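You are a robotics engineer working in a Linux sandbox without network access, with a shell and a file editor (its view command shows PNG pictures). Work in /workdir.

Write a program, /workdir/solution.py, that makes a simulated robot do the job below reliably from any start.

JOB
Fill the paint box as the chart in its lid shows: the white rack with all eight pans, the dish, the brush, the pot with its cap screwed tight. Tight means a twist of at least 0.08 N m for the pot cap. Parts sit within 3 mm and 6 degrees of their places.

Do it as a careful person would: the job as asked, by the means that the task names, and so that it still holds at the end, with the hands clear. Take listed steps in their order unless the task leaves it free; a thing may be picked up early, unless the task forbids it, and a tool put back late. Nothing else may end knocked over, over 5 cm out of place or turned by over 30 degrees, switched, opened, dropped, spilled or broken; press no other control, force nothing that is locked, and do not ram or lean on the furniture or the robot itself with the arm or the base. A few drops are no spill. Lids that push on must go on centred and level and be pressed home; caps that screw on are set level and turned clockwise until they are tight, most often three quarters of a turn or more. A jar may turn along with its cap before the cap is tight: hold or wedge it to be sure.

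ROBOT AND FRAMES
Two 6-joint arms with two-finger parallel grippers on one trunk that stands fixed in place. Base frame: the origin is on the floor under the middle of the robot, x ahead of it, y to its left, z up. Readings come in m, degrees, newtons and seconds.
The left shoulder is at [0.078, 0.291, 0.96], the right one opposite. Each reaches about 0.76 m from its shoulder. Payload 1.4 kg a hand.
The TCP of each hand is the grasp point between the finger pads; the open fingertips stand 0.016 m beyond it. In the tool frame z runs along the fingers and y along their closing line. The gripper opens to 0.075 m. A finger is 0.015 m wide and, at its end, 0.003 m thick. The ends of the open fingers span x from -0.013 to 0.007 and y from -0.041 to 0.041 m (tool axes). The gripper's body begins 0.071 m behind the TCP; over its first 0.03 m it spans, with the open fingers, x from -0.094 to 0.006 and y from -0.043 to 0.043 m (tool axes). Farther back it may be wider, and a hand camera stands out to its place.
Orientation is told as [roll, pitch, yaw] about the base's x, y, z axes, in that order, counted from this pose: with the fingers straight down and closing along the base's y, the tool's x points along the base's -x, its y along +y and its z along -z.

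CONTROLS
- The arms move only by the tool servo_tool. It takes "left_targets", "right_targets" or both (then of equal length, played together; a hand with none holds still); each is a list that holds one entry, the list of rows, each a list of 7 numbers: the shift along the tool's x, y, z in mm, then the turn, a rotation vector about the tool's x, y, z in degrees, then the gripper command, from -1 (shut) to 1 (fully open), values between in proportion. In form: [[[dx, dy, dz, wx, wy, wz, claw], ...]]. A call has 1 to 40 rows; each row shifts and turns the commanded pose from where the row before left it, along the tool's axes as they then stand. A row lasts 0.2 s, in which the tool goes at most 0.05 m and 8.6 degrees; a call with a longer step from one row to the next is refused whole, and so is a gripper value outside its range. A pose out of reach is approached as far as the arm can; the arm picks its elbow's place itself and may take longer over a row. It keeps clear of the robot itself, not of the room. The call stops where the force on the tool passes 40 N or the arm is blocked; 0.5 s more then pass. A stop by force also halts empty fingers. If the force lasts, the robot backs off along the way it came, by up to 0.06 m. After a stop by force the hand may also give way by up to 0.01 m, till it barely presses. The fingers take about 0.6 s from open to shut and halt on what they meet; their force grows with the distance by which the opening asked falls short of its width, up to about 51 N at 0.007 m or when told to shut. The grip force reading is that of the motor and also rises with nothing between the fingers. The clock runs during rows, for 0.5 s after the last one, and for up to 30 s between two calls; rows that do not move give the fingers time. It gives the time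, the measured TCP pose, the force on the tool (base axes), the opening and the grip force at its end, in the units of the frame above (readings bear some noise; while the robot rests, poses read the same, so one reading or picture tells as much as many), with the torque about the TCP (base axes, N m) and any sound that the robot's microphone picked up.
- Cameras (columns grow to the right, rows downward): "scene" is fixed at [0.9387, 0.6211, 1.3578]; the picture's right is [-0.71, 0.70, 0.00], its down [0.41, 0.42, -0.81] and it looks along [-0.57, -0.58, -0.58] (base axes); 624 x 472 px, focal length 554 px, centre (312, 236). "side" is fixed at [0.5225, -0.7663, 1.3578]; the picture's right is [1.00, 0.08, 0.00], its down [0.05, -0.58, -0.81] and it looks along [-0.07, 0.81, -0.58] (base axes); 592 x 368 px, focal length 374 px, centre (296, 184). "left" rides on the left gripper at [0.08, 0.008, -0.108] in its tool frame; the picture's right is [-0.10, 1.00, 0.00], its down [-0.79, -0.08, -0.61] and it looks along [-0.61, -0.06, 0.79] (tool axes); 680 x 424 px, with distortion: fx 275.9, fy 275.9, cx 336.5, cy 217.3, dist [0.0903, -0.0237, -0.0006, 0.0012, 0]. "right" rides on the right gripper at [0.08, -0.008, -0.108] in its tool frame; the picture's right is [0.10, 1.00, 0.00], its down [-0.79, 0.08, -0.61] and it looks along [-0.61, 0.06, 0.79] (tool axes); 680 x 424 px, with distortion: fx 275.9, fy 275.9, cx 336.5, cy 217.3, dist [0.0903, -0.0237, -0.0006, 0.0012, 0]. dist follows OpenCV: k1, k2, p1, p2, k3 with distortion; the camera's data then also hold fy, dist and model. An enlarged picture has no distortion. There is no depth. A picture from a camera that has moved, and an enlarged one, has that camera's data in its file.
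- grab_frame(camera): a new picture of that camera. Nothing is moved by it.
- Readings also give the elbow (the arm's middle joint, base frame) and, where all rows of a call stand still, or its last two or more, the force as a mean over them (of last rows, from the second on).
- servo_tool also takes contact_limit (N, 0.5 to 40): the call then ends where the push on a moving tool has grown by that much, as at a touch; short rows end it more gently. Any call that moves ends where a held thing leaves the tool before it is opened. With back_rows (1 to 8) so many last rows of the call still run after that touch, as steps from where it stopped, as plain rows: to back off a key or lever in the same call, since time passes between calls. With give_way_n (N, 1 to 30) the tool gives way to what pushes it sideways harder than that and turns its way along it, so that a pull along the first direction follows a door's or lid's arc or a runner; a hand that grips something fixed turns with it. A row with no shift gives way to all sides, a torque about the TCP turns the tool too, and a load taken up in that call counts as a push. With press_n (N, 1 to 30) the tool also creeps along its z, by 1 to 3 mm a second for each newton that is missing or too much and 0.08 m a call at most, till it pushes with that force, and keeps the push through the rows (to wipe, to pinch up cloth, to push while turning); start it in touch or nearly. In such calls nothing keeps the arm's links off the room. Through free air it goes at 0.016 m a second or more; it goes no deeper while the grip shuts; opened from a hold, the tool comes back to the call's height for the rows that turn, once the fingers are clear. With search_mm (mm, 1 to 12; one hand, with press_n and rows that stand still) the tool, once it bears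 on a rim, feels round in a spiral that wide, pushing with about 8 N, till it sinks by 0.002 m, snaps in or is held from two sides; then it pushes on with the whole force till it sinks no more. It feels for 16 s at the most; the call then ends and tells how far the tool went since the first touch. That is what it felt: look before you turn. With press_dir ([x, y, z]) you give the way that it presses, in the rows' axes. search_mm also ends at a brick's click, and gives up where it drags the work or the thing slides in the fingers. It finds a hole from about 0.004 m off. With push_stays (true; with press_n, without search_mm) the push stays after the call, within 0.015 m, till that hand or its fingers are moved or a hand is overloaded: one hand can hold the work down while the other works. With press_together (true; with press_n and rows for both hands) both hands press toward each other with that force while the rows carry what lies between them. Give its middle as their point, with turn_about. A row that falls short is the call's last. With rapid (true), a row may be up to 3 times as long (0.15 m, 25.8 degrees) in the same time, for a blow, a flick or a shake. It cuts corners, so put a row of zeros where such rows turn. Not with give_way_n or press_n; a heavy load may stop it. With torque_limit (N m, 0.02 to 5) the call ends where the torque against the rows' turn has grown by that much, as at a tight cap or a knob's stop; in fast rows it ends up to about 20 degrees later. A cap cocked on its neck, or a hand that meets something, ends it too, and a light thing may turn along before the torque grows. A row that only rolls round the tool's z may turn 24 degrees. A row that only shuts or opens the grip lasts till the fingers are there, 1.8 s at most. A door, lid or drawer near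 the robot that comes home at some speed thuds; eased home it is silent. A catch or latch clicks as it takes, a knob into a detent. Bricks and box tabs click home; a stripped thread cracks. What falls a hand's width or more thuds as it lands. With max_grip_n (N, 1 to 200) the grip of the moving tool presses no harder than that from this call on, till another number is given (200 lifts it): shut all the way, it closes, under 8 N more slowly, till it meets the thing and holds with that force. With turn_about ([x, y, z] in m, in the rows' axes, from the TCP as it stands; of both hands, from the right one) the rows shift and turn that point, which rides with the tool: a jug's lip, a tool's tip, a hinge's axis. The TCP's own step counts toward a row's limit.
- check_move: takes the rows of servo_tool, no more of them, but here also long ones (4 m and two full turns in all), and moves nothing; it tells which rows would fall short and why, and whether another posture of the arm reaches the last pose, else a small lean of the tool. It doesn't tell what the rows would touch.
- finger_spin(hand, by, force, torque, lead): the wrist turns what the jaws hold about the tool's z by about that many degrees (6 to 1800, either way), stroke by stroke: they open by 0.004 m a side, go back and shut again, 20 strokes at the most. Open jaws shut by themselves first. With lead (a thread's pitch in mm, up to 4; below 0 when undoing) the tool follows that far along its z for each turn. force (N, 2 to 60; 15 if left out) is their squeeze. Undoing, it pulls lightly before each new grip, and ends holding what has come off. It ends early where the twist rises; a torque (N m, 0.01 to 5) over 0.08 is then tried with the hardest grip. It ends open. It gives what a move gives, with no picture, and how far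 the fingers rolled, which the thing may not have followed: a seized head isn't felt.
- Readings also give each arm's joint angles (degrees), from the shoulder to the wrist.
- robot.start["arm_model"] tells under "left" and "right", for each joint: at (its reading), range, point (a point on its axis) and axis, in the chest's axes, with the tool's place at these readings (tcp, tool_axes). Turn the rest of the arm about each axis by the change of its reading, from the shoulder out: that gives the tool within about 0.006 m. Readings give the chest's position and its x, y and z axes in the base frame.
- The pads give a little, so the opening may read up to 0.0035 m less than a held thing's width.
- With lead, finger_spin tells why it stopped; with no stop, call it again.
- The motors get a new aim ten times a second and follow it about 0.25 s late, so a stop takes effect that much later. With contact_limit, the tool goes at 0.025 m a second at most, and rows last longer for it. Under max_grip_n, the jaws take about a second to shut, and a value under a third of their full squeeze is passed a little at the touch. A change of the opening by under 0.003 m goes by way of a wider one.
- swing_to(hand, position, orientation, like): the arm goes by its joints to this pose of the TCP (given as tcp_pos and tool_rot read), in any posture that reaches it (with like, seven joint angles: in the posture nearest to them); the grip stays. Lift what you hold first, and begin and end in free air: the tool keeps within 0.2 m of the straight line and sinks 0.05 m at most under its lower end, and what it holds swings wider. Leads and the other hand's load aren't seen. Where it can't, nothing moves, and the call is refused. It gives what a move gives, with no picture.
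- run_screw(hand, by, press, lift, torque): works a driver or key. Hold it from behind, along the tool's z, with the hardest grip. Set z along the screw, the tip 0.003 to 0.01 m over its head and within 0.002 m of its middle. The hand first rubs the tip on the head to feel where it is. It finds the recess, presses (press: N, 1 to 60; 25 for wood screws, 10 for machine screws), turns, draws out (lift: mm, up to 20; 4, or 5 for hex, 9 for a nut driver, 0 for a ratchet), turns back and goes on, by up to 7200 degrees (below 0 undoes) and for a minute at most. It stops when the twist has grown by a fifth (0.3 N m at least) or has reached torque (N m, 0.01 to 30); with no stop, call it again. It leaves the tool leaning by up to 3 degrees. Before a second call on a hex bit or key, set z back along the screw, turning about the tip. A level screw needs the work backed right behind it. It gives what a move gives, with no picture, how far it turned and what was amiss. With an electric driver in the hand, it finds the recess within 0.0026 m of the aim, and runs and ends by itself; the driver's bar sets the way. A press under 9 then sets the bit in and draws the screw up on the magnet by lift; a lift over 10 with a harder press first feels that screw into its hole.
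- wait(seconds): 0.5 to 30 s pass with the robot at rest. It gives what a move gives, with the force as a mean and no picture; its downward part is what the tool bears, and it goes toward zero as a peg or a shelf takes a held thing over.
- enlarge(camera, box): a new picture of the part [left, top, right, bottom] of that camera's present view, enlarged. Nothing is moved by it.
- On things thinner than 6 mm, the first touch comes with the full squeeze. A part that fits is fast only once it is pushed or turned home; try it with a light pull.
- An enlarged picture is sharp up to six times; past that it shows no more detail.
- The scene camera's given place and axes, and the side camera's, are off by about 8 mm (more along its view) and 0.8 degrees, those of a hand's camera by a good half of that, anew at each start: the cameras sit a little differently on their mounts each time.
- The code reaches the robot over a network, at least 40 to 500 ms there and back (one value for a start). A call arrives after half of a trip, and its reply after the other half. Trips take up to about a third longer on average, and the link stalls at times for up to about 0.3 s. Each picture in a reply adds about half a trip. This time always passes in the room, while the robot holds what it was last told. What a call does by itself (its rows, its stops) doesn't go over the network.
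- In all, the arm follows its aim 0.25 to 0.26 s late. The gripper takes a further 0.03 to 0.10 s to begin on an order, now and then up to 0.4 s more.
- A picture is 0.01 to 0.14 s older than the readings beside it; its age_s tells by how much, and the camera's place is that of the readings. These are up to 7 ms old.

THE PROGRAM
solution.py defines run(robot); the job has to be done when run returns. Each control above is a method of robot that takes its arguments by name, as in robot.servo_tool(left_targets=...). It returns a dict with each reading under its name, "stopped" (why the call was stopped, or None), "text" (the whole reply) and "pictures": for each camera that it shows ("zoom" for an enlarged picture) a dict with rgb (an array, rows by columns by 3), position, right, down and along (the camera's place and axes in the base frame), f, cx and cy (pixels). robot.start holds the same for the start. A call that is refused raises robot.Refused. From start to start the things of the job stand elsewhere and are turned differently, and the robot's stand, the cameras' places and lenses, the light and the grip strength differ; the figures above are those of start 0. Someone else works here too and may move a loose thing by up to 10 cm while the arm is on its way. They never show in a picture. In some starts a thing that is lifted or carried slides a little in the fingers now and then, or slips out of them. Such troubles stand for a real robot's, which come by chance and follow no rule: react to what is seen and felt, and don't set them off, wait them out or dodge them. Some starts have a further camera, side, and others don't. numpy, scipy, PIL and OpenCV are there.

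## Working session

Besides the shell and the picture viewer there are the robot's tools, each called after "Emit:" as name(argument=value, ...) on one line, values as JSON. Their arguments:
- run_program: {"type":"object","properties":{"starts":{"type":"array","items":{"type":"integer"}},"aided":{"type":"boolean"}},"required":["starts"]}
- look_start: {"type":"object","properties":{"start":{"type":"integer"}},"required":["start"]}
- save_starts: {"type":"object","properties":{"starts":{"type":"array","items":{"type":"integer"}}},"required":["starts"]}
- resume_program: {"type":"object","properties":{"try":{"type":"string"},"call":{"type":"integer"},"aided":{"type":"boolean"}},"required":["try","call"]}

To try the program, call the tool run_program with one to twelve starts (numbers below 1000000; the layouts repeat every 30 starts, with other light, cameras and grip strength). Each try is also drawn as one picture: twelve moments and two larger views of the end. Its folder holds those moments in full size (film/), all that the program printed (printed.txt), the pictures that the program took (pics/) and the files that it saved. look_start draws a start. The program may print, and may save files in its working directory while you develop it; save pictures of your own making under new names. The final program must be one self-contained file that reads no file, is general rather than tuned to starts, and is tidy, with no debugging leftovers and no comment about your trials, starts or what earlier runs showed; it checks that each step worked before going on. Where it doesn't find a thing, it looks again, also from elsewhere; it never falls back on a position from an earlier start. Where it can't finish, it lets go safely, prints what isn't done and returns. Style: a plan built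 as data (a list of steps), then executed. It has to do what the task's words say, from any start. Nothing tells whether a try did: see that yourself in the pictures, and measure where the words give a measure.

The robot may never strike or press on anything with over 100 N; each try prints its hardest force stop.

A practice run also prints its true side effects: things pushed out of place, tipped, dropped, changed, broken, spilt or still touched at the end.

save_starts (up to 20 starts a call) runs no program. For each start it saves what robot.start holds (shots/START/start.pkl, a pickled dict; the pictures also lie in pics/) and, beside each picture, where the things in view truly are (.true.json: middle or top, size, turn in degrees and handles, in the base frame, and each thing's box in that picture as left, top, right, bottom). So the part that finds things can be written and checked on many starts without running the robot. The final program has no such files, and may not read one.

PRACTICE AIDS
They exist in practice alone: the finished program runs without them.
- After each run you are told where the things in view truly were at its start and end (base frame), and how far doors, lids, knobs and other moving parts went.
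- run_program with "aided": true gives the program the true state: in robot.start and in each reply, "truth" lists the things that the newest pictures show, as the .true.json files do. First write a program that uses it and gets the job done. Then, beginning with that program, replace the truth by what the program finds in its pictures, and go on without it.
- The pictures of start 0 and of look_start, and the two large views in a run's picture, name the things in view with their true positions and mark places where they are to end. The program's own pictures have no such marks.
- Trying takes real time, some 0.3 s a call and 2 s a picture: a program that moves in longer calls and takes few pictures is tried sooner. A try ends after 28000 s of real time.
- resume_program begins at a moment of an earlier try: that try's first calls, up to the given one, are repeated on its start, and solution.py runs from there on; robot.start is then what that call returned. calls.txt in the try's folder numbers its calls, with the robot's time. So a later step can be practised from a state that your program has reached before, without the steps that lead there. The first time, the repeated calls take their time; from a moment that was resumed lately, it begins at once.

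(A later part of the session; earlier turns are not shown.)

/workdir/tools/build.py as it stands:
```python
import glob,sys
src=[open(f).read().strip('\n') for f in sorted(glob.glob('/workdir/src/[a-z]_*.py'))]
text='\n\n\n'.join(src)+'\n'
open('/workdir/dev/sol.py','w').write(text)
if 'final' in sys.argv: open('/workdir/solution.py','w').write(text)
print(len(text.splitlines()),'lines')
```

Emit:
run_program(starts=[335,5,337,330,332], aided=true)

```text
start 335: the program ran to its end; ended at 533 s after 308 calls; force stops 0; side effects: none; picture: runs/045_start335/film.png
truly, at the start (base frame, m): paint box middle [0.606, -0.106, 0.773], turned -90.0 degrees; pan rack middle [0.636, 0.227, 0.774], turned -83.0 degrees; yellow paint pan middle [0.481, 0.233, 0.768], turned -65.0 degrees; orange paint pan middle [0.493, 0.095, 0.768], turned -159.0 degrees; red paint pan middle [0.553, 0.264, 0.768], turned 176.0 degrees; pink paint pan middle [0.48, -0.088, 0.768], turned 97.0 degrees; purple paint pan middle [0.503, -0.035, 0.768], turned 108.0 degrees; blue paint pan middle [0.505, 0.314, 0.768], turned 175.0 degrees; green paint pan middle [0.448, 0.135, 0.768], turned -29.0 degrees; black paint pan middle [0.547, 0.183, 0.768], turned 150.0 degrees; mixing dish middle [0.606, -0.343, 0.768], turned -7.0 degrees; water pot middle [0.729, -0.351, 0.774], turned 73.0 degrees; paint brush middle [0.515, -0.304, 0.766], turned -89.0 degrees; pot cap middle [0.467, -0.298, 0.766], turned -79.0 degrees; gold star middle [0.54, -0.49, 0.782], turned -91.0 degrees; cross beam middle [0.51, -0.635, 0.765], turned -86.0 degrees
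truly, at the end (base frame, m): paint box middle [0.605, -0.107, 0.773], turned -89.0 degrees; pan rack middle [0.636, 0.227, 0.774], turned -83.0 degrees; yellow paint pan middle [0.481, 0.233, 0.768], turned -65.0 degrees; orange paint pan middle [0.493, 0.095, 0.768], turned -159.0 degrees; red paint pan middle [0.553, 0.264, 0.768], turned 176.0 degrees; pink paint pan middle [0.48, -0.088, 0.768], turned 97.0 degrees; purple paint pan middle [0.503, -0.035, 0.768], turned 108.0 degrees; blue paint pan middle [0.505, 0.314, 0.768], turned 175.0 degrees; green paint pan middle [0.448, 0.135, 0.768], turned -29.0 degrees; black paint pan middle [0.547, 0.183, 0.768], turned 150.0 degrees; mixing dish middle [0.606, -0.343, 0.768], turned -7.0 degrees; water pot middle [0.583, -0.022, 0.782], turned 91.0 degrees; paint brush middle [0.515, -0.304, 0.766], turned -89.0 degrees; pot cap middle [0.583, -0.022, 0.794], turned 56.0 degrees; gold star middle [0.54, -0.49, 0.782], turned -91.0 degrees; cross beam middle [0.51, -0.635, 0.765], turned -86.0 degrees
truly, parts that move: paint box lid turns from 0 (shut) to 110 (open) degrees: 110 at the start, 110 to 110 on the way, 110 at the end
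0 [('pot', np.True_), ('cap', np.True_)]

start 5: the program ran to its end; ended at 595 s after 344 calls; force stops 0; side effects: none; picture: runs/045_start5/film.png
truly, at the start (base frame, m): paint box middle [0.606, -0.106, 0.773], turned -90.0 degrees; pan rack middle [0.636, 0.227, 0.774], turned -83.0 degrees; yellow paint pan middle [0.481, 0.233, 0.768], turned -65.0 degrees; orange paint pan middle [0.493, 0.095, 0.768], turned -159.0 degrees; red paint pan middle [0.553, 0.264, 0.768], turned 176.0 degrees; pink paint pan middle [0.48, -0.088, 0.768], turned 97.0 degrees; purple paint pan middle [0.503, -0.035, 0.768], turned 108.0 degrees; blue paint pan middle [0.505, 0.314, 0.768], turned 175.0 degrees; green paint pan middle [0.448, 0.135, 0.768], turned -29.0 degrees; black paint pan middle [0.547, 0.183, 0.768], turned 150.0 degrees; mixing dish middle [0.606, -0.343, 0.768], turned -7.0 degrees; water pot middle [0.729, -0.351, 0.774], turned 73.0 degrees; paint brush middle [0.515, -0.304, 0.766], turned -89.0 degrees; pot cap middle [0.467, -0.298, 0.766], turned -79.0 degrees; gold star middle [0.54, -0.49, 0.782], turned -91.0 degrees; cross beam middle [0.51, -0.635, 0.765], turned -86.0 degrees
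truly, at the end (base frame, m): paint box middle [0.605, -0.107, 0.773], turned -89.0 degrees; pan rack middle [0.636, 0.227, 0.774], turned -83.0 degrees; yellow paint pan middle [0.481, 0.233, 0.768], turned -65.0 degrees; orange paint pan middle [0.493, 0.095, 0.768], turned -159.0 degrees; red paint pan middle [0.553, 0.264, 0.768], turned 176.0 degrees; pink paint pan middle [0.48, -0.088, 0.768], turned 97.0 degrees; purple paint pan middle [0.503, -0.035, 0.768], turned 108.0 degrees; blue paint pan middle [0.505, 0.314, 0.768], turned 175.0 degrees; green paint pan middle [0.448, 0.135, 0.768], turned -29.0 degrees; black paint pan middle [0.547, 0.183, 0.768], turned 150.0 degrees; mixing dish middle [0.606, -0.343, 0.768], turned -7.0 degrees; water pot middle [0.583, -0.022, 0.782], turned 91.0 degrees; paint brush middle [0.515, -0.304, 0.766], turned -89.0 degrees; pot cap middle [0.583, -0.022, 0.794], turned 56.0 degrees; gold star middle [0.54, -0.49, 0.782], turned -91.0 degrees; cross beam middle [0.51, -0.635, 0.765], turned -86.0 degrees
truly, parts that move: paint box lid turns from 0 (shut) to 110 (open) degrees: 110 at the start, 110 to 110 on the way, 110 at the end
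2 [('pot', np.True_), ('cap', np.True_)]

start 337: the program ran to its end; ended at 574 s after 301 calls; force stops 0; side effects: none; picture: runs/045_start337/film.png
truly, at the start (base frame, m): paint box middle [0.624, -0.055, 0.773], turned -95.0 degrees; pan rack middle [0.64, 0.25, 0.774], turned -86.0 degrees; yellow paint pan middle [0.57, 0.216, 0.768], turned 28.0 degrees; orange paint pan middle [0.499, 0.096, 0.768], turned 63.0 degrees; red paint pan middle [0.552, 0.348, 0.768], turned -2.0 degrees; pink paint pan middle [0.485, 0.033, 0.768], turned 166.0 degrees; purple paint pan middle [0.524, 0.265, 0.768], turned -26.0 degrees; blue paint pan middle [0.475, 0.207, 0.768], turned -122.0 degrees; green paint pan middle [0.698, 0.292, 0.768], turned 123.0 degrees; black paint pan middle [0.572, 0.154, 0.768], turned 164.0 degrees; mixing dish middle [0.6, -0.269, 0.768], turned 74.0 degrees; water pot middle [0.487, -0.048, 0.774], turned -161.0 degrees; paint brush middle [0.513, -0.218, 0.766], turned -89.0 degrees; pot cap middle [0.463, -0.139, 0.766], turned -11.0 degrees; gold star middle [0.54, -0.44, 0.782], turned -91.0 degrees; cross beam middle [0.51, -0.585, 0.765], turned -86.0 degrees
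truly, at the end (base frame, m): paint box middle [0.623, -0.055, 0.773], turned -95.0 degrees; pan rack middle [0.64, 0.25, 0.774], turned -86.0 degrees; yellow paint pan middle [0.57, 0.216, 0.768], turned 28.0 degrees; orange paint pan middle [0.499, 0.096, 0.768], turned 63.0 degrees; red paint pan middle [0.552, 0.348, 0.768], turned -2.0 degrees; pink paint pan middle [0.485, 0.033, 0.768], turned 166.0 degrees; purple paint pan middle [0.524, 0.265, 0.768], turned -26.0 degrees; blue paint pan middle [0.475, 0.207, 0.768], turned -122.0 degrees; green paint pan middle [0.698, 0.292, 0.768], turned 123.0 degrees; black paint pan middle [0.572, 0.154, 0.768], turned 164.0 degrees; mixing dish middle [0.6, -0.269, 0.768], turned 74.0 degrees; water pot middle [0.61, 0.032, 0.782], turned -95.0 degrees; paint brush middle [0.513, -0.218, 0.766], turned -89.0 degrees; pot cap middle [0.61, 0.032, 0.794], turned 83.0 degrees; gold star middle [0.54, -0.44, 0.782], turned -91.0 degrees; cross beam middle [0.51, -0.585, 0.765], turned -86.0 degrees
truly, parts that move: paint box lid turns from 0 (shut) to 110 (open) degrees: 110 at the start, 110 to 110 on the way, 110 at the end
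1 [('pot', np.True_), ('cap', np.True_)]

start 330: the program ran to its end; ended at 599 s after 338 calls; force stops 0; side effects: none; picture: runs/045_start330/film.png
truly, at the start (base frame, m): paint box middle [0.552, -0.029, 0.773], turned -86.0 degrees; pan rack middle [0.579, 0.307, 0.774], turned 87.0 degrees; yellow paint pan middle [0.497, 0.373, 0.768], turned 154.0 degrees; orange paint pan middle [0.437, -0.002, 0.768], turned -87.0 degrees; red paint pan middle [0.471, 0.133, 0.768], turned 168.0 degrees; pink paint pan middle [0.432, -0.1, 0.768], turned -112.0 degrees; purple paint pan middle [0.418, 0.371, 0.768], turned -148.0 degrees; blue paint pan middle [0.497, 0.262, 0.768], turned 74.0 degrees; green paint pan middle [0.415, 0.077, 0.768], turned -135.0 degrees; black paint pan middle [0.403, 0.201, 0.768], turned -32.0 degrees; mixing dish middle [0.562, -0.261, 0.768], turned -154.0 degrees; water pot middle [0.709, -0.157, 0.774], turned 75.0 degrees; paint brush middle [0.418, -0.283, 0.766], turned -97.0 degrees; pot cap middle [0.494, -0.367, 0.766], turned -114.0 degrees; paint box lid middle [0.664, -0.02, 0.836], turned to 110.0 degrees (shut 0.0, open 110.0); folded glasses middle [0.678, 0.17, 0.781], turned -86.0 degrees
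truly, at the end (base frame, m): paint box middle [0.551, -0.03, 0.773], turned -85.0 degrees; pan rack middle [0.579, 0.307, 0.774], turned 87.0 degrees; yellow paint pan middle [0.497, 0.373, 0.768], turned 154.0 degrees; orange paint pan middle [0.437, -0.002, 0.768], turned -87.0 degrees; red paint pan middle [0.471, 0.133, 0.768], turned 168.0 degrees; pink paint pan middle [0.432, -0.1, 0.768], turned -112.0 degrees; purple paint pan middle [0.418, 0.371, 0.768], turned -148.0 degrees; blue paint pan middle [0.497, 0.262, 0.768], turned 74.0 degrees; green paint pan middle [0.415, 0.077, 0.768], turned -135.0 degrees; black paint pan middle [0.403, 0.201, 0.768], turned -32.0 degrees; mixing dish middle [0.562, -0.261, 0.768], turned -154.0 degrees; water pot middle [0.523, 0.053, 0.782], turned 95.0 degrees; paint brush middle [0.418, -0.283, 0.766], turned -97.0 degrees; pot cap middle [0.523, 0.053, 0.794], turned -33.0 degrees; gold star middle [0.49, -0.44, 0.782], turned -91.0 degrees; cross beam middle [0.46, -0.585, 0.765], turned -86.0 degrees
truly, parts that move: paint box lid turns from 0 (shut) to 110 (open) degrees: 110 at the start, 110 to 110 on the way, 110 at the end
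1 [('pot', np.True_), ('cap', np.True_)]

start 332: the program ran to its end; ended at 540 s after 279 calls; force stops 0; side effects: none; picture: runs/045_start332/film.png
truly, at the start (base frame, m): paint box middle [0.441, -0.133, 0.773], turned -87.0 degrees; pan rack middle [0.506, 0.195, 0.774], turned -93.0 degrees; yellow paint pan middle [0.305, 0.052, 0.768], turned 84.0 degrees; orange paint pan middle [0.468, 0.048, 0.768], turned 37.0 degrees; red paint pan middle [0.403, 0.181, 0.768], turned 14.0 degrees; pink paint pan middle [0.311, -0.082, 0.768], turned -121.0 degrees; purple paint pan middle [0.397, 0.041, 0.768], turned -71.0 degrees; blue paint pan middle [0.348, 0.236, 0.768], turned -56.0 degrees; green paint pan middle [0.363, 0.109, 0.768], turned 168.0 degrees; black paint pan middle [0.419, 0.088, 0.768], turned 127.0 degrees; mixing dish middle [0.62, -0.341, 0.768], turned -60.0 degrees; water pot middle [0.473, -0.363, 0.774], turned 79.0 degrees; paint brush middle [0.382, -0.4, 0.766], turned -94.0 degrees; pot cap middle [0.471, -0.44, 0.766], turned -14.0 degrees; paint box lid middle [0.553, -0.128, 0.836], turned to 110.0 degrees (shut 0.0, open 110.0); gold star middle [0.39, -0.54, 0.782], turned -91.0 degrees
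truly, at the end (base frame, m): paint box middle [0.441, -0.133, 0.773], turned -87.0 degrees; pan rack middle [0.506, 0.195, 0.774], turned -93.0 degrees; yellow paint pan middle [0.305, 0.052, 0.768], turned 84.0 degrees; orange paint pan middle [0.468, 0.048, 0.768], turned 37.0 degrees; red paint pan middle [0.403, 0.181, 0.768], turned 14.0 degrees; pink paint pan middle [0.311, -0.082, 0.768], turned -121.0 degrees; purple paint pan middle [0.397, 0.041, 0.768], turned -71.0 degrees; blue paint pan middle [0.348, 0.236, 0.768], turned -56.0 degrees; green paint pan middle [0.363, 0.109, 0.768], turned 168.0 degrees; black paint pan middle [0.419, 0.088, 0.768], turned 127.0 degrees; mixing dish middle [0.62, -0.341, 0.768], turned -60.0 degrees; water pot middle [0.416, -0.049, 0.782], turned -177.0 degrees; paint brush middle [0.382, -0.4, 0.766], turned -94.0 degrees; pot cap middle [0.416, -0.049, 0.794], turned 159.0 degrees; gold star middle [0.39, -0.54, 0.782], turned -91.0 degrees; cross beam middle [0.36, -0.685, 0.765], turned -86.0 degrees
truly, parts that move: paint box lid turns from 0 (shut) to 110 (open) degrees: 110 at the start, 110 to 110 on the way, 110 at the end
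0 [('pot', np.True_), ('cap', np.True_)]
```

```bash
cd /workdir && for s in 335 5 337 330 332; do echo "== $s"; grep "PICK\|DROP\|ABOUT\|rummage\|recover\|squeeze\|TROUB\|SEAT\|SOUND\|poor\|LOST\|set first\|found on" runs/045_start$s/trace.txt | cut -c1-150; grep LOG runs/045_start$s/trace.txt | sed -E 's/.*LOG ([-0-9.]+).*(True|False)_?\).*true (\[[^]]*\]).*/\1 \2 \3/' | tail -4 | tr '\n' ';'; echo; done
```

```text
== 335
[23 45]    poor pot 0.21 0.82
[23 45]    LOST pot q0.21 c0.25 s0.82 err [-3.7  3.1 -1.1] z 0.774 tilt 0
[31 70] PICK pot right w 40 lean 46 cost 5.8 4.1  q [ -2.  71.  46.  16. 103.  11.]
[58 124]  SEAT pot q0.92 c1.00 s0.95 [ 0.   0.1  0.1 -0.1 -0.2 -0.1] true [ 0.5  0.4 -0.1] yaw 179 tilt 0
[58 124] PICK cap right w 37 lean 36 cost 2.9 5.1  q [ 11.  38. 102.  35. 127.  85.]
[91 188] PICK cap right w 37 lean 36 cost 5.0 5.0  q [ 24.  58.  59.  30.  70. -30.]
[259 437]  SEAT cap q0.86 c0.57 s1.00 [ 0.  0.  0. -0. -0.  0.] true [ 0.   0.  -7.1] yaw -35 tilt 0
[259 437] set first round done 0 [('pot', np.True_), ('cap', np.True_)] 0.006456681766133513
[259 437] PICK pot right w 40 lean 36 cost 3.5 3.7  q [ 32.  59.  61.  26. 109.  27.]
[270 458] DROP dev aside
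[270 458]  recover pot dev aside
[282 479] TROUBLE dev aside
[282 479] PICK pot right w 40 lean 30 cost 2.3 5.0  q [36. 43. 92. 13. 86. -7.]
[304 517]  SEAT pot q0.85 c1.00 s0.98 [ 0.3 -0.1  0.4  0.3  0.2  0.2] true [ 0.5  0.4 -0.1] yaw 180 tilt 0
[307 528]  SEAT pot q0.92 c1.00 s0.99 [ 0.3  0.   0.2 -0.   0.2  0.1] true [ 0.5  0.4 -0.1] yaw 180 tilt 0
[307 528]  SEAT cap q0.86 c0.57 s1.00 [ 0.  0. -0. -0. -0. -0.] true [-0.   0.  -7.1] yaw -35 tilt 0
5.4 False [ 0.   0.  -5.1];6.0 False [ 0.   0.  -6.1];6.5 True [ 0.   0.  -7.1];6.5 True [ 0.   0.  -7.1];
== 5
[27 66] PICK pot right w 40 lean 46 cost 5.8 4.0  q [ -2.  71.  46.  15. 102.  11.]
[57 125]  SEAT pot q0.90 c1.00 s0.95 [-0.   0.1  0.1 -0.1 -0.2  0. ] true [ 0.5  0.4 -0.1] yaw 179 tilt 0
[57 125] PICK cap right w 37 lean 36 cost 2.9 5.0  q [ 11.  38. 102.  34. 127.  84.]
[93 194] PICK cap right w 37 lean 36 cost 5.0 5.0  q [ 25.  58.  59.  30.  70. -30.]
[244 417] DROP dev stop in stroke 0.005365971367813378
[244 417]  recover cap dev stop
[247 421] TROUBLE dev stop
[247 421] PICK pot right w 40 lean 36 cost 3.3 3.5  q [ 32.  58.  64.  23. 109.  27.]
[259 440] DROP dev aside
[259 440]  recover pot dev aside
[271 463] TROUBLE dev aside
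[271 463] PICK pot right w 40 lean 30 cost 2.3 5.3  q [36. 43. 92. 13. 85. -9.]
[297 508]  SEAT pot q0.88 c1.00 s0.97 [-0.2  0.  -0.3  0.2 -0.   0.2] true [ 0.5  0.4 -0.1] yaw 180 tilt 0
[297 508] PICK cap left w 37 lean 42 cost 5.8 5.8  q [ 36.  63.  54.  28. 113.  28.]
[340 580]  SEAT cap q0.79 c1.00 s1.00 [ 0.  0. -0.  0.  0.  0.] true [-0.   0.  -7.1] yaw -35 tilt 0
[340 580] set first round done 2 [('pot', np.True_), ('cap', np.True_)] 0.006506117207125548
[343 590]  SEAT pot q0.90 c1.00 s0.99 [ 0.3 -0.   0.2  0.1  0.2  0.1] true [ 0.5  0.4 -0.1] yaw 180 tilt 0
[343 590]  SEAT cap q0.79 c1.00 s1.00 [0. 0. 0. 0. 0. 0.] true [-0.   0.  -7.1] yaw -35 tilt 0
5.4 False [ 0.   0.  -5.1];5.9 False [-0.   0.  -6.1];6.4 True [ 0.   0.  -7.1];6.5 True [-0.   0.  -7.1];
== 337
[27 68] PICK pot left w 40 lean 36 cost 3.0 3.9  q [ 35.  53.  77.  21.  70. -30.]
[54 126]  SEAT pot q0.84 c1.00 s0.97 [-0.1  0.  -0.  -0.  -0.2 -0.1] true [-0.5  0.4 -0.1] yaw 0 tilt 0
[54 126] PICK cap left w 37 lean 42 cost 4.2 5.8  q [ 41.  65.  56.  29.  59. -41.]
[95 207] PICK cap left w 37 lean 42 cost 5.8 5.8  q [ 32.  64.  51.  31. 117.  33.]
[232 428] DROP dev stop in stroke 0.005321377290929727
[232 428]  recover cap dev stop
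[235 432] TROUBLE dev stop
[238 446]  SEAT pot q0.94 c1.00 s0.98 [ 0.  -0.2 -0.1  0.2 -0.1  0. ] true [ 0.6 -0.5 -0.1] yaw 0 tilt 0
[238 446] PICK cap right w 37 lean 50 cost 6.9 6.9  q [ 27.  65.  56.  15.  70. -20.]
[277 511]  SEAT cap q0.56 c0.50 s1.00 [ 0.  0. -0.  0.  0.  0.] true [ 0.   0.  -7.1] yaw 178 tilt 0
[277 511] set first round done 1 [('pot', np.True_), ('cap', np.True_)] 0.0062131418623262505
[277 511] PICK pot left w 40 lean 36 cost 4.9 5.5  q [ 29.  62.  57.  28. 104.  19.]
[292 547] DROP pot from [617.  35. 798.] to [0.61, 0.031, 0.782] 0
[293 548]  recover pot the left arm was stopped: dev drop
[297 552]  SEAT pot q0.81 c1.00 s0.98 [0.2 0.2 0.4 0.  0.2 0.1] true [ 0.5  0.5 -0.1] yaw 0 tilt 0
[297 552]    found on seat pot True
[297 552] TROUBLE the left arm was stopped: dev drop
[300 567]  SEAT pot q0.91 c1.00 s0.99 [ 0.2  0.2  0.3 -0.1  0.2 -0.1] true [ 0.5  0.5 -0.1] yaw 0 tilt 0
[300 567]  SEAT cap q0.56 c0.50 s1.00 [-0. -0.  0. -0. -0.  0.] true [-0.   0.  -7.1] yaw 178 tilt 0
5.3 False [ 0.   0.  -6.1];5.7 False [-0.   0.  -6.1];5.8 True [ 0.   0.  -6.1];6.2 True [ 0.   0.  -7.1];
== 330
[26 53] PICK pot right w 0 lean -56 cost 5.8 -1.0 spot q [ 4. 72. 58. -3. 67. 73.]
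[40 95] PICK pot right w 29 lean 42 cost 5.1 4.5  q [  6.  59.  64.  16.  73. -20.]
[67 144]  SEAT pot q0.79 c1.00 s0.97 [ 0.   0.   0.1  0.5 -0.2 -0.1] true [ 0.3  0.1 -0.1] yaw 179 tilt 0
[67 144] PICK cap right w 37 lean 30 cost 2.1 5.1  q [ -8.  32. 114.   3.  93.   5.]
[97 196] PICK cap left w 37 lean 24 cost 3.8 3.8  q [ 30.  59.  54.  55. 108.  48.]
[222 380] DROP dev stop in stroke 0.0050148805483259985
[222 380]  recover cap dev stop
[225 384] TROUBLE dev stop
[227 390]  SEAT pot q0.88 c1.00 s0.98 [-0.3  0.1 -0.2  0.  -0.  -0. ] true [-0.7  0.2 -0.1] yaw 179 tilt 0
[230 401]  SEAT pot q0.92 c1.00 s0.97 [-0.1 -0.2 -0.2  0.2 -0.1 -0. ] true [-0.7  0.2 -0.1] yaw 179 tilt 0
[230 401] PICK cap right w 37 lean 36 cost 4.9 4.9  q [ 32.  61.  54.  37.  63. -42.]
[270 462]  SEAT cap q0.80 c0.30 s1.00 [ 0.  0. -0.  0.  0.  0.] true [ 0.  -0.  -7.1] yaw -128 tilt 0
[270 462] set first round done 1 [('pot', np.True_), ('cap', np.True_)] 0.006294007379926924
[270 462] PICK pot left w 40 lean 24 cost 2.4 3.7  q [ 29.  58.  62.  45. 103.  32.]
[290 506] DROP pot from [530.  53. 780.] to [0.523, 0.053, 0.782] 0
[291 507]  recover pot the left arm was stopped: dev drop
[304 533] TROUBLE the left arm was stopped: dev drop
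[304 533] PICK pot left w 40 lean 30 cost 2.1 4.5  q [ 26.  29. 118.  14. 109.  37.]
[332 580]  SEAT pot q0.80 c1.00 s0.98 [ 0.2 -0.1  0.4  0.2 -0.1 -0. ] true [ 0.3  0.1 -0.1] yaw 180 tilt 0
[334 583]  SEAT pot q0.87 c1.00 s0.99 [0.2 0.  0.2 0.  0.4 0. ] true [ 0.3  0.1 -0.1] yaw 180 tilt 0
[334 583]  SEAT cap q0.80 c0.30 s1.00 [ 0.  0. -0. -0. -0. -0.] true [ 0.  -0.  -7.1] yaw -128 tilt 0
[337 594]  SEAT pot q0.92 c1.00 s0.99 [ 0.3 -0.1  0.2  0.   0.3  0.1] true [ 0.3  0.1 -0.1] yaw 180 tilt 0
[337 594]  SEAT cap q0.80 c0.30 s1.00 [ 0.  0.  0.  0. -0. -0.] true [ 0.  -0.  -7.1] yaw -128 tilt 0
5.0 False [ 0.  -0.  -5.1];5.9 False [ 0.  -0.  -6.1];6.2 True [ 0.  -0.  -7.1];6.3 True [ 0.  -0.  -7.1];
== 332
[29 68] PICK pot right w 40 lean 8 cost 1.3 1.5  q [-9. 46. 84. 46. 91.  1.]
[54 121]  SEAT pot q0.80 c1.00 s0.99 [-0.1  0.2  0.  -0.  -0.2  0. ] true [ 0.4  0.2 -0.1] yaw 180 tilt 0
[54 121] PICK cap right w 37 lean 8 cost 1.4 2.6  q [-18.  51.  76.  49.  90.  -5.]
[95 202] PICK cap right w 37 lean 8 cost 2.6 2.6  q [ 35.  48.  74.  55.  85. -30.]
[229 414]  SEAT cap q0.70 c1.00 s1.00 [-0.  0.  0. -0.  0.  0.] true [ 0.  -0.  -7.1] yaw -24 tilt 0
[229 414] set first round done 0 [('pot', np.True_), ('cap', np.True_)] 0.006293094858836536
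[229 414] PICK pot right w 40 lean 8 cost 1.4 1.7  q [33. 50. 75. 53. 94. 28.]
[239 442] DROP dev aside
[239 442]  recover pot dev aside
[251 467] TROUBLE dev aside
[251 467] PICK pot right w 40 lean 0 cost 1.2 3.0  q [43. 45. 87. 52. 89. 10.]
[272 509]  SEAT pot q0.87 c1.00 s0.99 [-0.   0.1  0.1 -0.4 -0.   0.2] true [ 0.4  0.2 -0.1] yaw -90 tilt 0
[275 522]  SEAT pot q0.86 c1.00 s0.99 [ 0.1  0.1  0.1 -0.   0.3 -0. ] true [ 0.4  0.2 -0.1] yaw -90 tilt 0
[275 522]  SEAT cap q0.70 c1.00 s1.00 [0. 0. 0. 0. 0. 0.] true [ 0.   0.  -7.1] yaw 336 tilt 0
[278 534]  SEAT pot q0.89 c1.00 s0.98 [ 0.1  0.2  0.2  0.1  0.2 -0.1] true [ 0.4  0.2 -0.1] yaw -90 tilt 0
[278 534]  SEAT cap q0.70 c1.00 s1.00 [ 0.  0. -0.  0. -0. -0.] true [ 0.   0.  -7.1] yaw 336 tilt 0
5.3 False [ 0.  -0.  -6.1];6.3 False [ 0.  -0.  -6.1];6.2 True [ 0.  -0.  -7.1];6.3 True [ 0.  -0.  -7.1];
```

```bash
cd /workdir && for s in 335 337; do echo "== $s"; grep "sight" runs/045_start$s/trace.txt | sed -n 5,12p | cut -c1-130; grep LOG runs/045_start$s/trace.txt | sed -E 's/np.float64\(([^)]*)\)/\1/g' | cut -c1-190; done
```

```text
== 335
[73 161]   sight [-1.2 -1.3  1.8 -0.   0.2 -0.2] q [0.68, 0.82] true [-1.  -1.   1.9] yaw -35 tilt 1
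[78 168]   sight [-0.4 -0.2  0.9  0.9 -0.4 -0.2] q [0.69, 0.77] true [-0.   0.  -0.1] yaw -35 tilt 0
[293 500]   sight [-1.8 -0.2 31.4 -0.  -0.3 -0.4] q [0.68, 0.76] true [-0.5  0.4 30.9] yaw 179 tilt 1
[296 505]   sight [-1.3  0.6 12.7 -0.2  0.2  0. ] q [0.61, 0.78] true [-0.5  1.4 11.9] yaw 180 tilt 1
[301 513]   sight [ 0.3 -0.1  1.1  0.4 -0.6 -0.2] q [0.62, 0.75] true [ 1.5  0.4 -0.1] yaw 180 tilt 1
[90 185]    LOG 1.1 ([0.1, 0.08, 0.06, 0.06, 0.08, 0.09, 0.1, 0.04], False) true [ 0.   0.  -1.1] yaw -109 tilt 0
[108 212]    LOG 1.1 ([0.06, 0.04, 0.08, 0.09, 0.06, 0.04, 0.06, 0.05], False) true [ 0.   0.  -1.1] yaw -109 tilt 0
[127 241]    LOG 1.7 ([0.1, 0.07, 0.1, 0.11, 0.05, 0.11, 0.06, 0.11], np.False_) true [ 0.   0.  -2.1] yaw -182 tilt 0
[144 266]    LOG 2.3 ([0.04, 0.09, 0.11, 0.09, 0.09, 0.05, 0.06, 0.07], np.False_) true [ 0.   0.  -2.1] yaw -257 tilt 0
[158 287]    LOG 3.0 ([0.09, 0.09, 0.07, 0.07, 0.1, 0.06, 0.08, 0.08], np.False_) true [ 0.   0.  -3.1] yaw 29 tilt 0
[172 308]    LOG 3.6 ([0.07, 0.09, 0.12, 0.08, 0.06, 0.09, 0.11, 0.07], np.False_) true [ 0.   0.  -4.1] yaw -45 tilt 0
[187 330]    LOG 4.2 ([0.07, 0.09, 0.07, 0.14, 0.05, 0.09, 0.02, 0.06], np.False_) true [ 0.   0.  -4.1] yaw -119 tilt 0
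[203 353]    LOG 4.8 ([0.07, 0.14, 0.09, 0.1, 0.06, 0.06, 0.09, 0.07], np.False_) true [ 0.   0.  -5.1] yaw -193 tilt 0
[219 377]    LOG 5.4 ([0.08, 0.09, 0.02, 0.1, 0.1, 0.08, 0.11, 0.08], np.False_) true [ 0.   0.  -5.1] yaw -267 tilt 0
[234 400]    LOG 6.0 ([0.08, 0.08, 0.07, 0.08, 0.1, 0.12, 0.11, 0.05], np.False_) true [ 0.   0.  -6.1] yaw 19 tilt 0
[249 422]    LOG 6.5 ([0.11, 0.07, 0.12, 0.18, 0.21], np.True_) true [ 0.   0.  -7.1] yaw -32 tilt 0
[257 434]    LOG 6.5 ([0.17, 0.25], np.True_) true [ 0.   0.  -7.1] yaw -35 tilt 0
== 337
[70 164]   sight [-1.  -0.7  0.6  0.4 -0.1  0.1] q [0.69, 0.8] true [-0.   0.  -0.1] yaw 178 tilt 1
[82 184]   sight [-2.2 -0.2  0.7  0.5 -1.1 -0.1] q [0.61, 0.81] true [-0.   0.  -0.1] yaw 178 tilt 0
[289 539]   sight [-0.5  1.6 31.1  0.3 -1.   0.7] q [0.66, 0.6] true [-0.6  1.4 29.9] yaw 1 tilt 1
[94 204]    LOG 0.9 ([0.02, 0.04, 0.08, 0.08, 0.07, 0.07, 0.06, 0.04], False) true [ 0.   0.  -1.1] yaw 104 tilt 0
[112 234]    LOG 1.0 ([0.03, 0.06, 0.07, 0.03, 0.09, 0.03, 0.04, 0.08], False) true [ 0.   0.  -1.1] yaw 104 tilt 0
[126 257]    LOG 1.6 ([0.1, 0.07, 0.1, 0.09, 0.11, 0.03, 0.1, 0.06], np.False_) true [-0.   0.  -2.1] yaw 29 tilt 0
[140 279]    LOG 2.2 ([0.08, 0.11, 0.09, 0.06, 0.05, 0.11, 0.07, 0.07], np.False_) true [ 0.   0.  -2.1] yaw -46 tilt 0
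[161 314]    LOG 2.8 ([0.09, 0.05, 0.06, 0.1, 0.05, 0.09, 0.07, 0.07], np.False_) true [ 0.   0.  -3.1] yaw 240 tilt 0
[175 337]    LOG 3.4 ([0.07, 0.08, 0.04, 0.03, 0.06, 0.04, 0.08, 0.07], np.False_) true [ 0.   0.  -4.1] yaw 165 tilt 0
[190 362]    LOG 4.1 ([0.06, 0.1, 0.05, 0.08, 0.06, 0.09, 0.07, 0.05], np.False_) true [-0.   0.  -4.1] yaw 90 tilt 0
[207 390]    LOG 4.7 ([0.1, 0.04, 0.06, 0.05, 0.04, 0.11, 0.06, -0.04], np.False_) true [-0.   0.  -5.1] yaw 15 tilt 0
[221 413]    LOG 5.3 ([0.06, 0.08, 0.08, 0.08, 0.07, 0.07, 0.09, 0.09], np.False_) true [ 0.   0.  -6.1] yaw -59 tilt 0
[253 472]    LOG 5.7 ([0.06, 0.09, 0.07, 0.04, 0.05, 0.04], False) true [-0.   0.  -6.1] yaw 225 tilt 0
[266 494]    LOG 5.8 ([0.08, 0.07, 0.16, 0.2], np.True_) true [ 0.   0.  -6.1] yaw 187 tilt 0
[275 508]    LOG 6.2 ([0.13, 0.29], np.True_) true [ 0.   0.  -7.1] yaw 178 tilt 0
```

```bash
cd /workdir && python tools/build.py final && cp solution.py dev/final046.py && diff dev/final042.py solution.py; awk 'length>150' solution.py | wc -l; python -m pyflakes solution.py 2>&1 | head; grep -n "open(\|truth\|import " solution.py; python -c "import solution"
```

```text
2523 lines
283a284
> NECK, PITCH, THREAD_DEPTH = 27 * MM, 3 * MM, 7.2 * MM
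339,340c340,341
< def pot_shape():
<     return Shape(slab(19.9, 19.9, 0.8, 20.1, "teal") + tube(11.6, 14.5, 20.1, 27.8, "teal"), 2)
---
> def cap_solids():
>     return lathe([(18.6, 0.8), (18.6, 10.7), (18.4, 11.5)], "white", 32)
343,344c344,348
< def cap_shape():
<     return Shape(lathe([(18.6, 0.8), (18.6, 10.7), (18.4, 11.5)], "white", 32), 2)
---
> @functools.cache
> def pot_shape(cap_height=None):
>     """The pot, with its cap if a height is given for that."""
>     solids = slab(19.9, 19.9, 0.8, 20.1, "teal") + tube(11.6, 14.5, 20.1, 27.8, "teal")
>     return Shape(solids + (placed(shift(z=cap_height), cap_solids()) if cap_height else []), 2)
1035c1039,1040
<             count = int(max(np.abs(q - last).max() / pace, np.abs(offset(forward(self.hand, q), forward(self.hand, last))[3:]).sum() / (1.7 * pace))) + 1
---
>             turned = np.abs(offset(forward(self.hand, q), forward(self.hand, last))[3:]).sum()
>             count = int(max(np.abs(q - last).max(), turned / 1.7) / pace) + 1
1119c1124
<           "pot": pot_shape(), **{paint: Shape(pan_solids(paint), 1.2) for paint in PAINTS}, "cap": cap_shape()}
---
>           "pot": pot_shape(), **{paint: Shape(pan_solids(paint), 1.2) for paint in PAINTS}, "cap": Shape(cap_solids(), 2)}
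1136c1141
<         self.grasps, self.seat = grasps(self.handling) if self.handling else [], None
---
>         self.grasps, self.seat, self.wound = grasps(self.handling) if self.handling else [], None, 0.0
1153a1159,1173
>     @property
>     def depth(self):
>         """How far it has gone down a thread, if it is a cap on its pot."""
>         return NECK - self.local[2, 3]
> 
>     @property
>     def on_thread(self):
>         return (self.name == "cap" and self.home is not None and np.linalg.norm(self.local[:2, 3]) < 2 * MM
>                 and self.depth > -MM and self.local[2, 2] > np.cos(5 * DEG))
> 
>     @property
>     def fast(self):
>         """Whether it is a cap that is wound too far down to come off, and so is one thing with its pot."""
>         return self.wound > 0.4 * THREAD_DEPTH
> 
1340,1346c1360,1361
<     def figure(self, part, T):
<         """The shape that a part in a pose is fitted by, and the other things in the picture. Its pans help to fit the rack."""
<         riders = self.riders(part)
<         pans = [rider for rider in riders if part.name == "rack" and rider.seat is not None]
<         carried = [(rider.shape, T @ inverse(part.pose) @ rider.pose) for rider in riders if rider.found and rider not in pans]
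<         return (rack_shape(tuple((pan.name, pan.seat[1, 3]) for pan in pans)) if pans else part.shape,
<                 self.items(part, *riders) + part.items(T)[1:] + carried + self.hands())
---
>     def figure(self, part, T, apart=None):
>         """The shape that a part in a pose is fitted by, and the other things in the picture.
1348c1363,1375
<     def observe(self, view, part, slack=None):
---
>         Its pans help to fit the rack, and its cap the pot, except for one that is to be measured apart.
>         """
>         riders, shape = self.riders(part), part.shape
>         helpers = [rider for rider in riders if rider.home is part and rider is not apart
>                    and (rider.seat is not None if part.name == "rack" else rider.found and rider.on_thread)]
>         if helpers and part.name == "rack":
>             shape = rack_shape(tuple((pan.name, pan.seat[1, 3]) for pan in helpers))
>         elif helpers:
>             shape = pot_shape(round(helpers[0].local[2, 3], 4))
>         carried = [(rider.shape, T @ inverse(part.pose) @ rider.pose) for rider in riders if rider.found and rider not in helpers]
>         return shape, self.items(part, *riders) + part.items(T)[1:] + carried + self.hands()
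> 
>     def observe(self, view, part, slack=None, apart=None):
1351c1378
<         shape, others = self.figure(part, part.pose)
---
>         shape, others = self.figure(part, part.pose, apart)
1386c1413
<         places = [T @ variant for T in places for variant in (spins(2) if riders else part.look.variants)
---
>         places = [T @ variant @ spin for T in places for variant in part.look.variants for spin in spins(2 if riders else 1)
1877d1903
< PITCH, THREAD_DEPTH = 3 * MM, 7.2 * MM
1898c1924
<             Step("cap", "pot", shift(z=27 * MM), 0, 3, screwed=True)]
---
>             Step("cap", "pot", shift(z=NECK), 0, 3, screwed=True)]
2023c2049
<             if part.upset and part.look.plain and part.parent is None and abs(part.pose[2, 2]) > 0.7:
---
>             if part.upset and part.look.plain and part.parent is None and abs(part.pose[2, 2]) > 0.7 and not self.world.riders(part):
2080c2106
<             self.world.observe(view, part.home)
---
>             self.world.observe(view, part.home, apart=part)
2262,2264c2288,2290
<         """Takes back the seat of each part that a view shows to be off it, also when enlarged."""
<         for part in parts:
<             if not (self.seems_seated(view, part, part.seat)
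---
>         """Takes back the seat of each part that a view shows to be off it, also when enlarged. A fast cap is seen with its pot."""
>         for part in dict.fromkeys(part.home if part.fast else part for part in parts):
>             if not (part.seat is None or self.seems_seated(view, part, part.seat)
2287c2313,2314
<         arm.send([arm.q + TWITCH, arm.q])
---
>         with contextlib.suppress(Trouble):  # the fingers may slide off a tight cap as they let up
>             arm.send([arm.q + TWITCH, arm.q])
2294c2321
<         depth = self.depth(step) + self.holds(move) * PITCH * (turned - firm * NOTCH) / (2 * np.pi)
---
>         depth = part.depth + self.holds(move) * PITCH * (turned - firm * NOTCH) / (2 * np.pi)
2300a2328,2329
>         if part.on_thread:
>             part.wound = np.clip(part.depth, part.wound, THREAD_DEPTH)
2309c2338
<         felt, firm_strokes, squeeze = [self.wind(step, move, None)[0]], 0, TURNING_SQUEEZE
---
>         part, felt, firm_strokes, squeeze = move.part, [self.wind(step, move, None)[0]], 0, TURNING_SQUEEZE
2311c2340
<             down = self.depth(step) > 0.8 * THREAD_DEPTH
---
>             down = part.depth > 0.8 * THREAD_DEPTH
2315c2344
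<             if firm_strokes > 1 and self.depth(step) > 0.7 * THREAD_DEPTH:
---
>             if firm_strokes > 1 and part.depth > 0.7 * THREAD_DEPTH:
2321,2330c2350
<         raise Trouble(f"the {move.part.name} does not get tight")
< 
<     def depth(self, step):
<         """How far a cap has gone down its thread."""
<         return step.seat[2, 3] - self.parts[step.part].local[2, 3]
< 
<     def on_thread(self, step):
<         part, home = self.parts[step.part], self.parts[step.home]
<         return (step.screwed and part.home is home and np.linalg.norm(part.local[:2, 3]) < 2 * MM
<                 and self.depth(step) > -MM and part.local[2, 2] > np.cos(5 * DEG))
---
>         raise Trouble(f"the {part.name} does not get tight")
2335c2355
<         part.local = shift(z=-self.depth(step)) @ step.seat
---
>         part.local = shift(z=-part.depth) @ step.seat
2354c2374
<             if self.on_thread(step):
---
>             if part.on_thread:
2410c2430
<         """Leaves the hand empty and clear of the work after a move has failed. Its part has to be found anew."""
---
>         """Leaves the hand empty and clear of the work after a move has failed. Its part has to be found anew, unless it is fast."""
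2421c2441,2443
<         part.found, part.seat, part.upset = False, None, True
---
>         if part.fast:
>             part.reset(shift(z=NECK - part.wound), spread(0.3, 0.5, 0.7, 0.1), part.home)
>         part.found, part.seat, part.upset = part.fast, None, True
0
python3.13: No module named pyflakes
8:import contextlib
9:import functools
10:import heapq
11:import itertools
12:from collections import Counter, namedtuple
14:import cv2
15:import numpy as np
16:from scipy.optimize import linear_sum_assignment
17:from scipy.spatial import ConvexHull
18:from scipy.spatial.transform import Rotation
```

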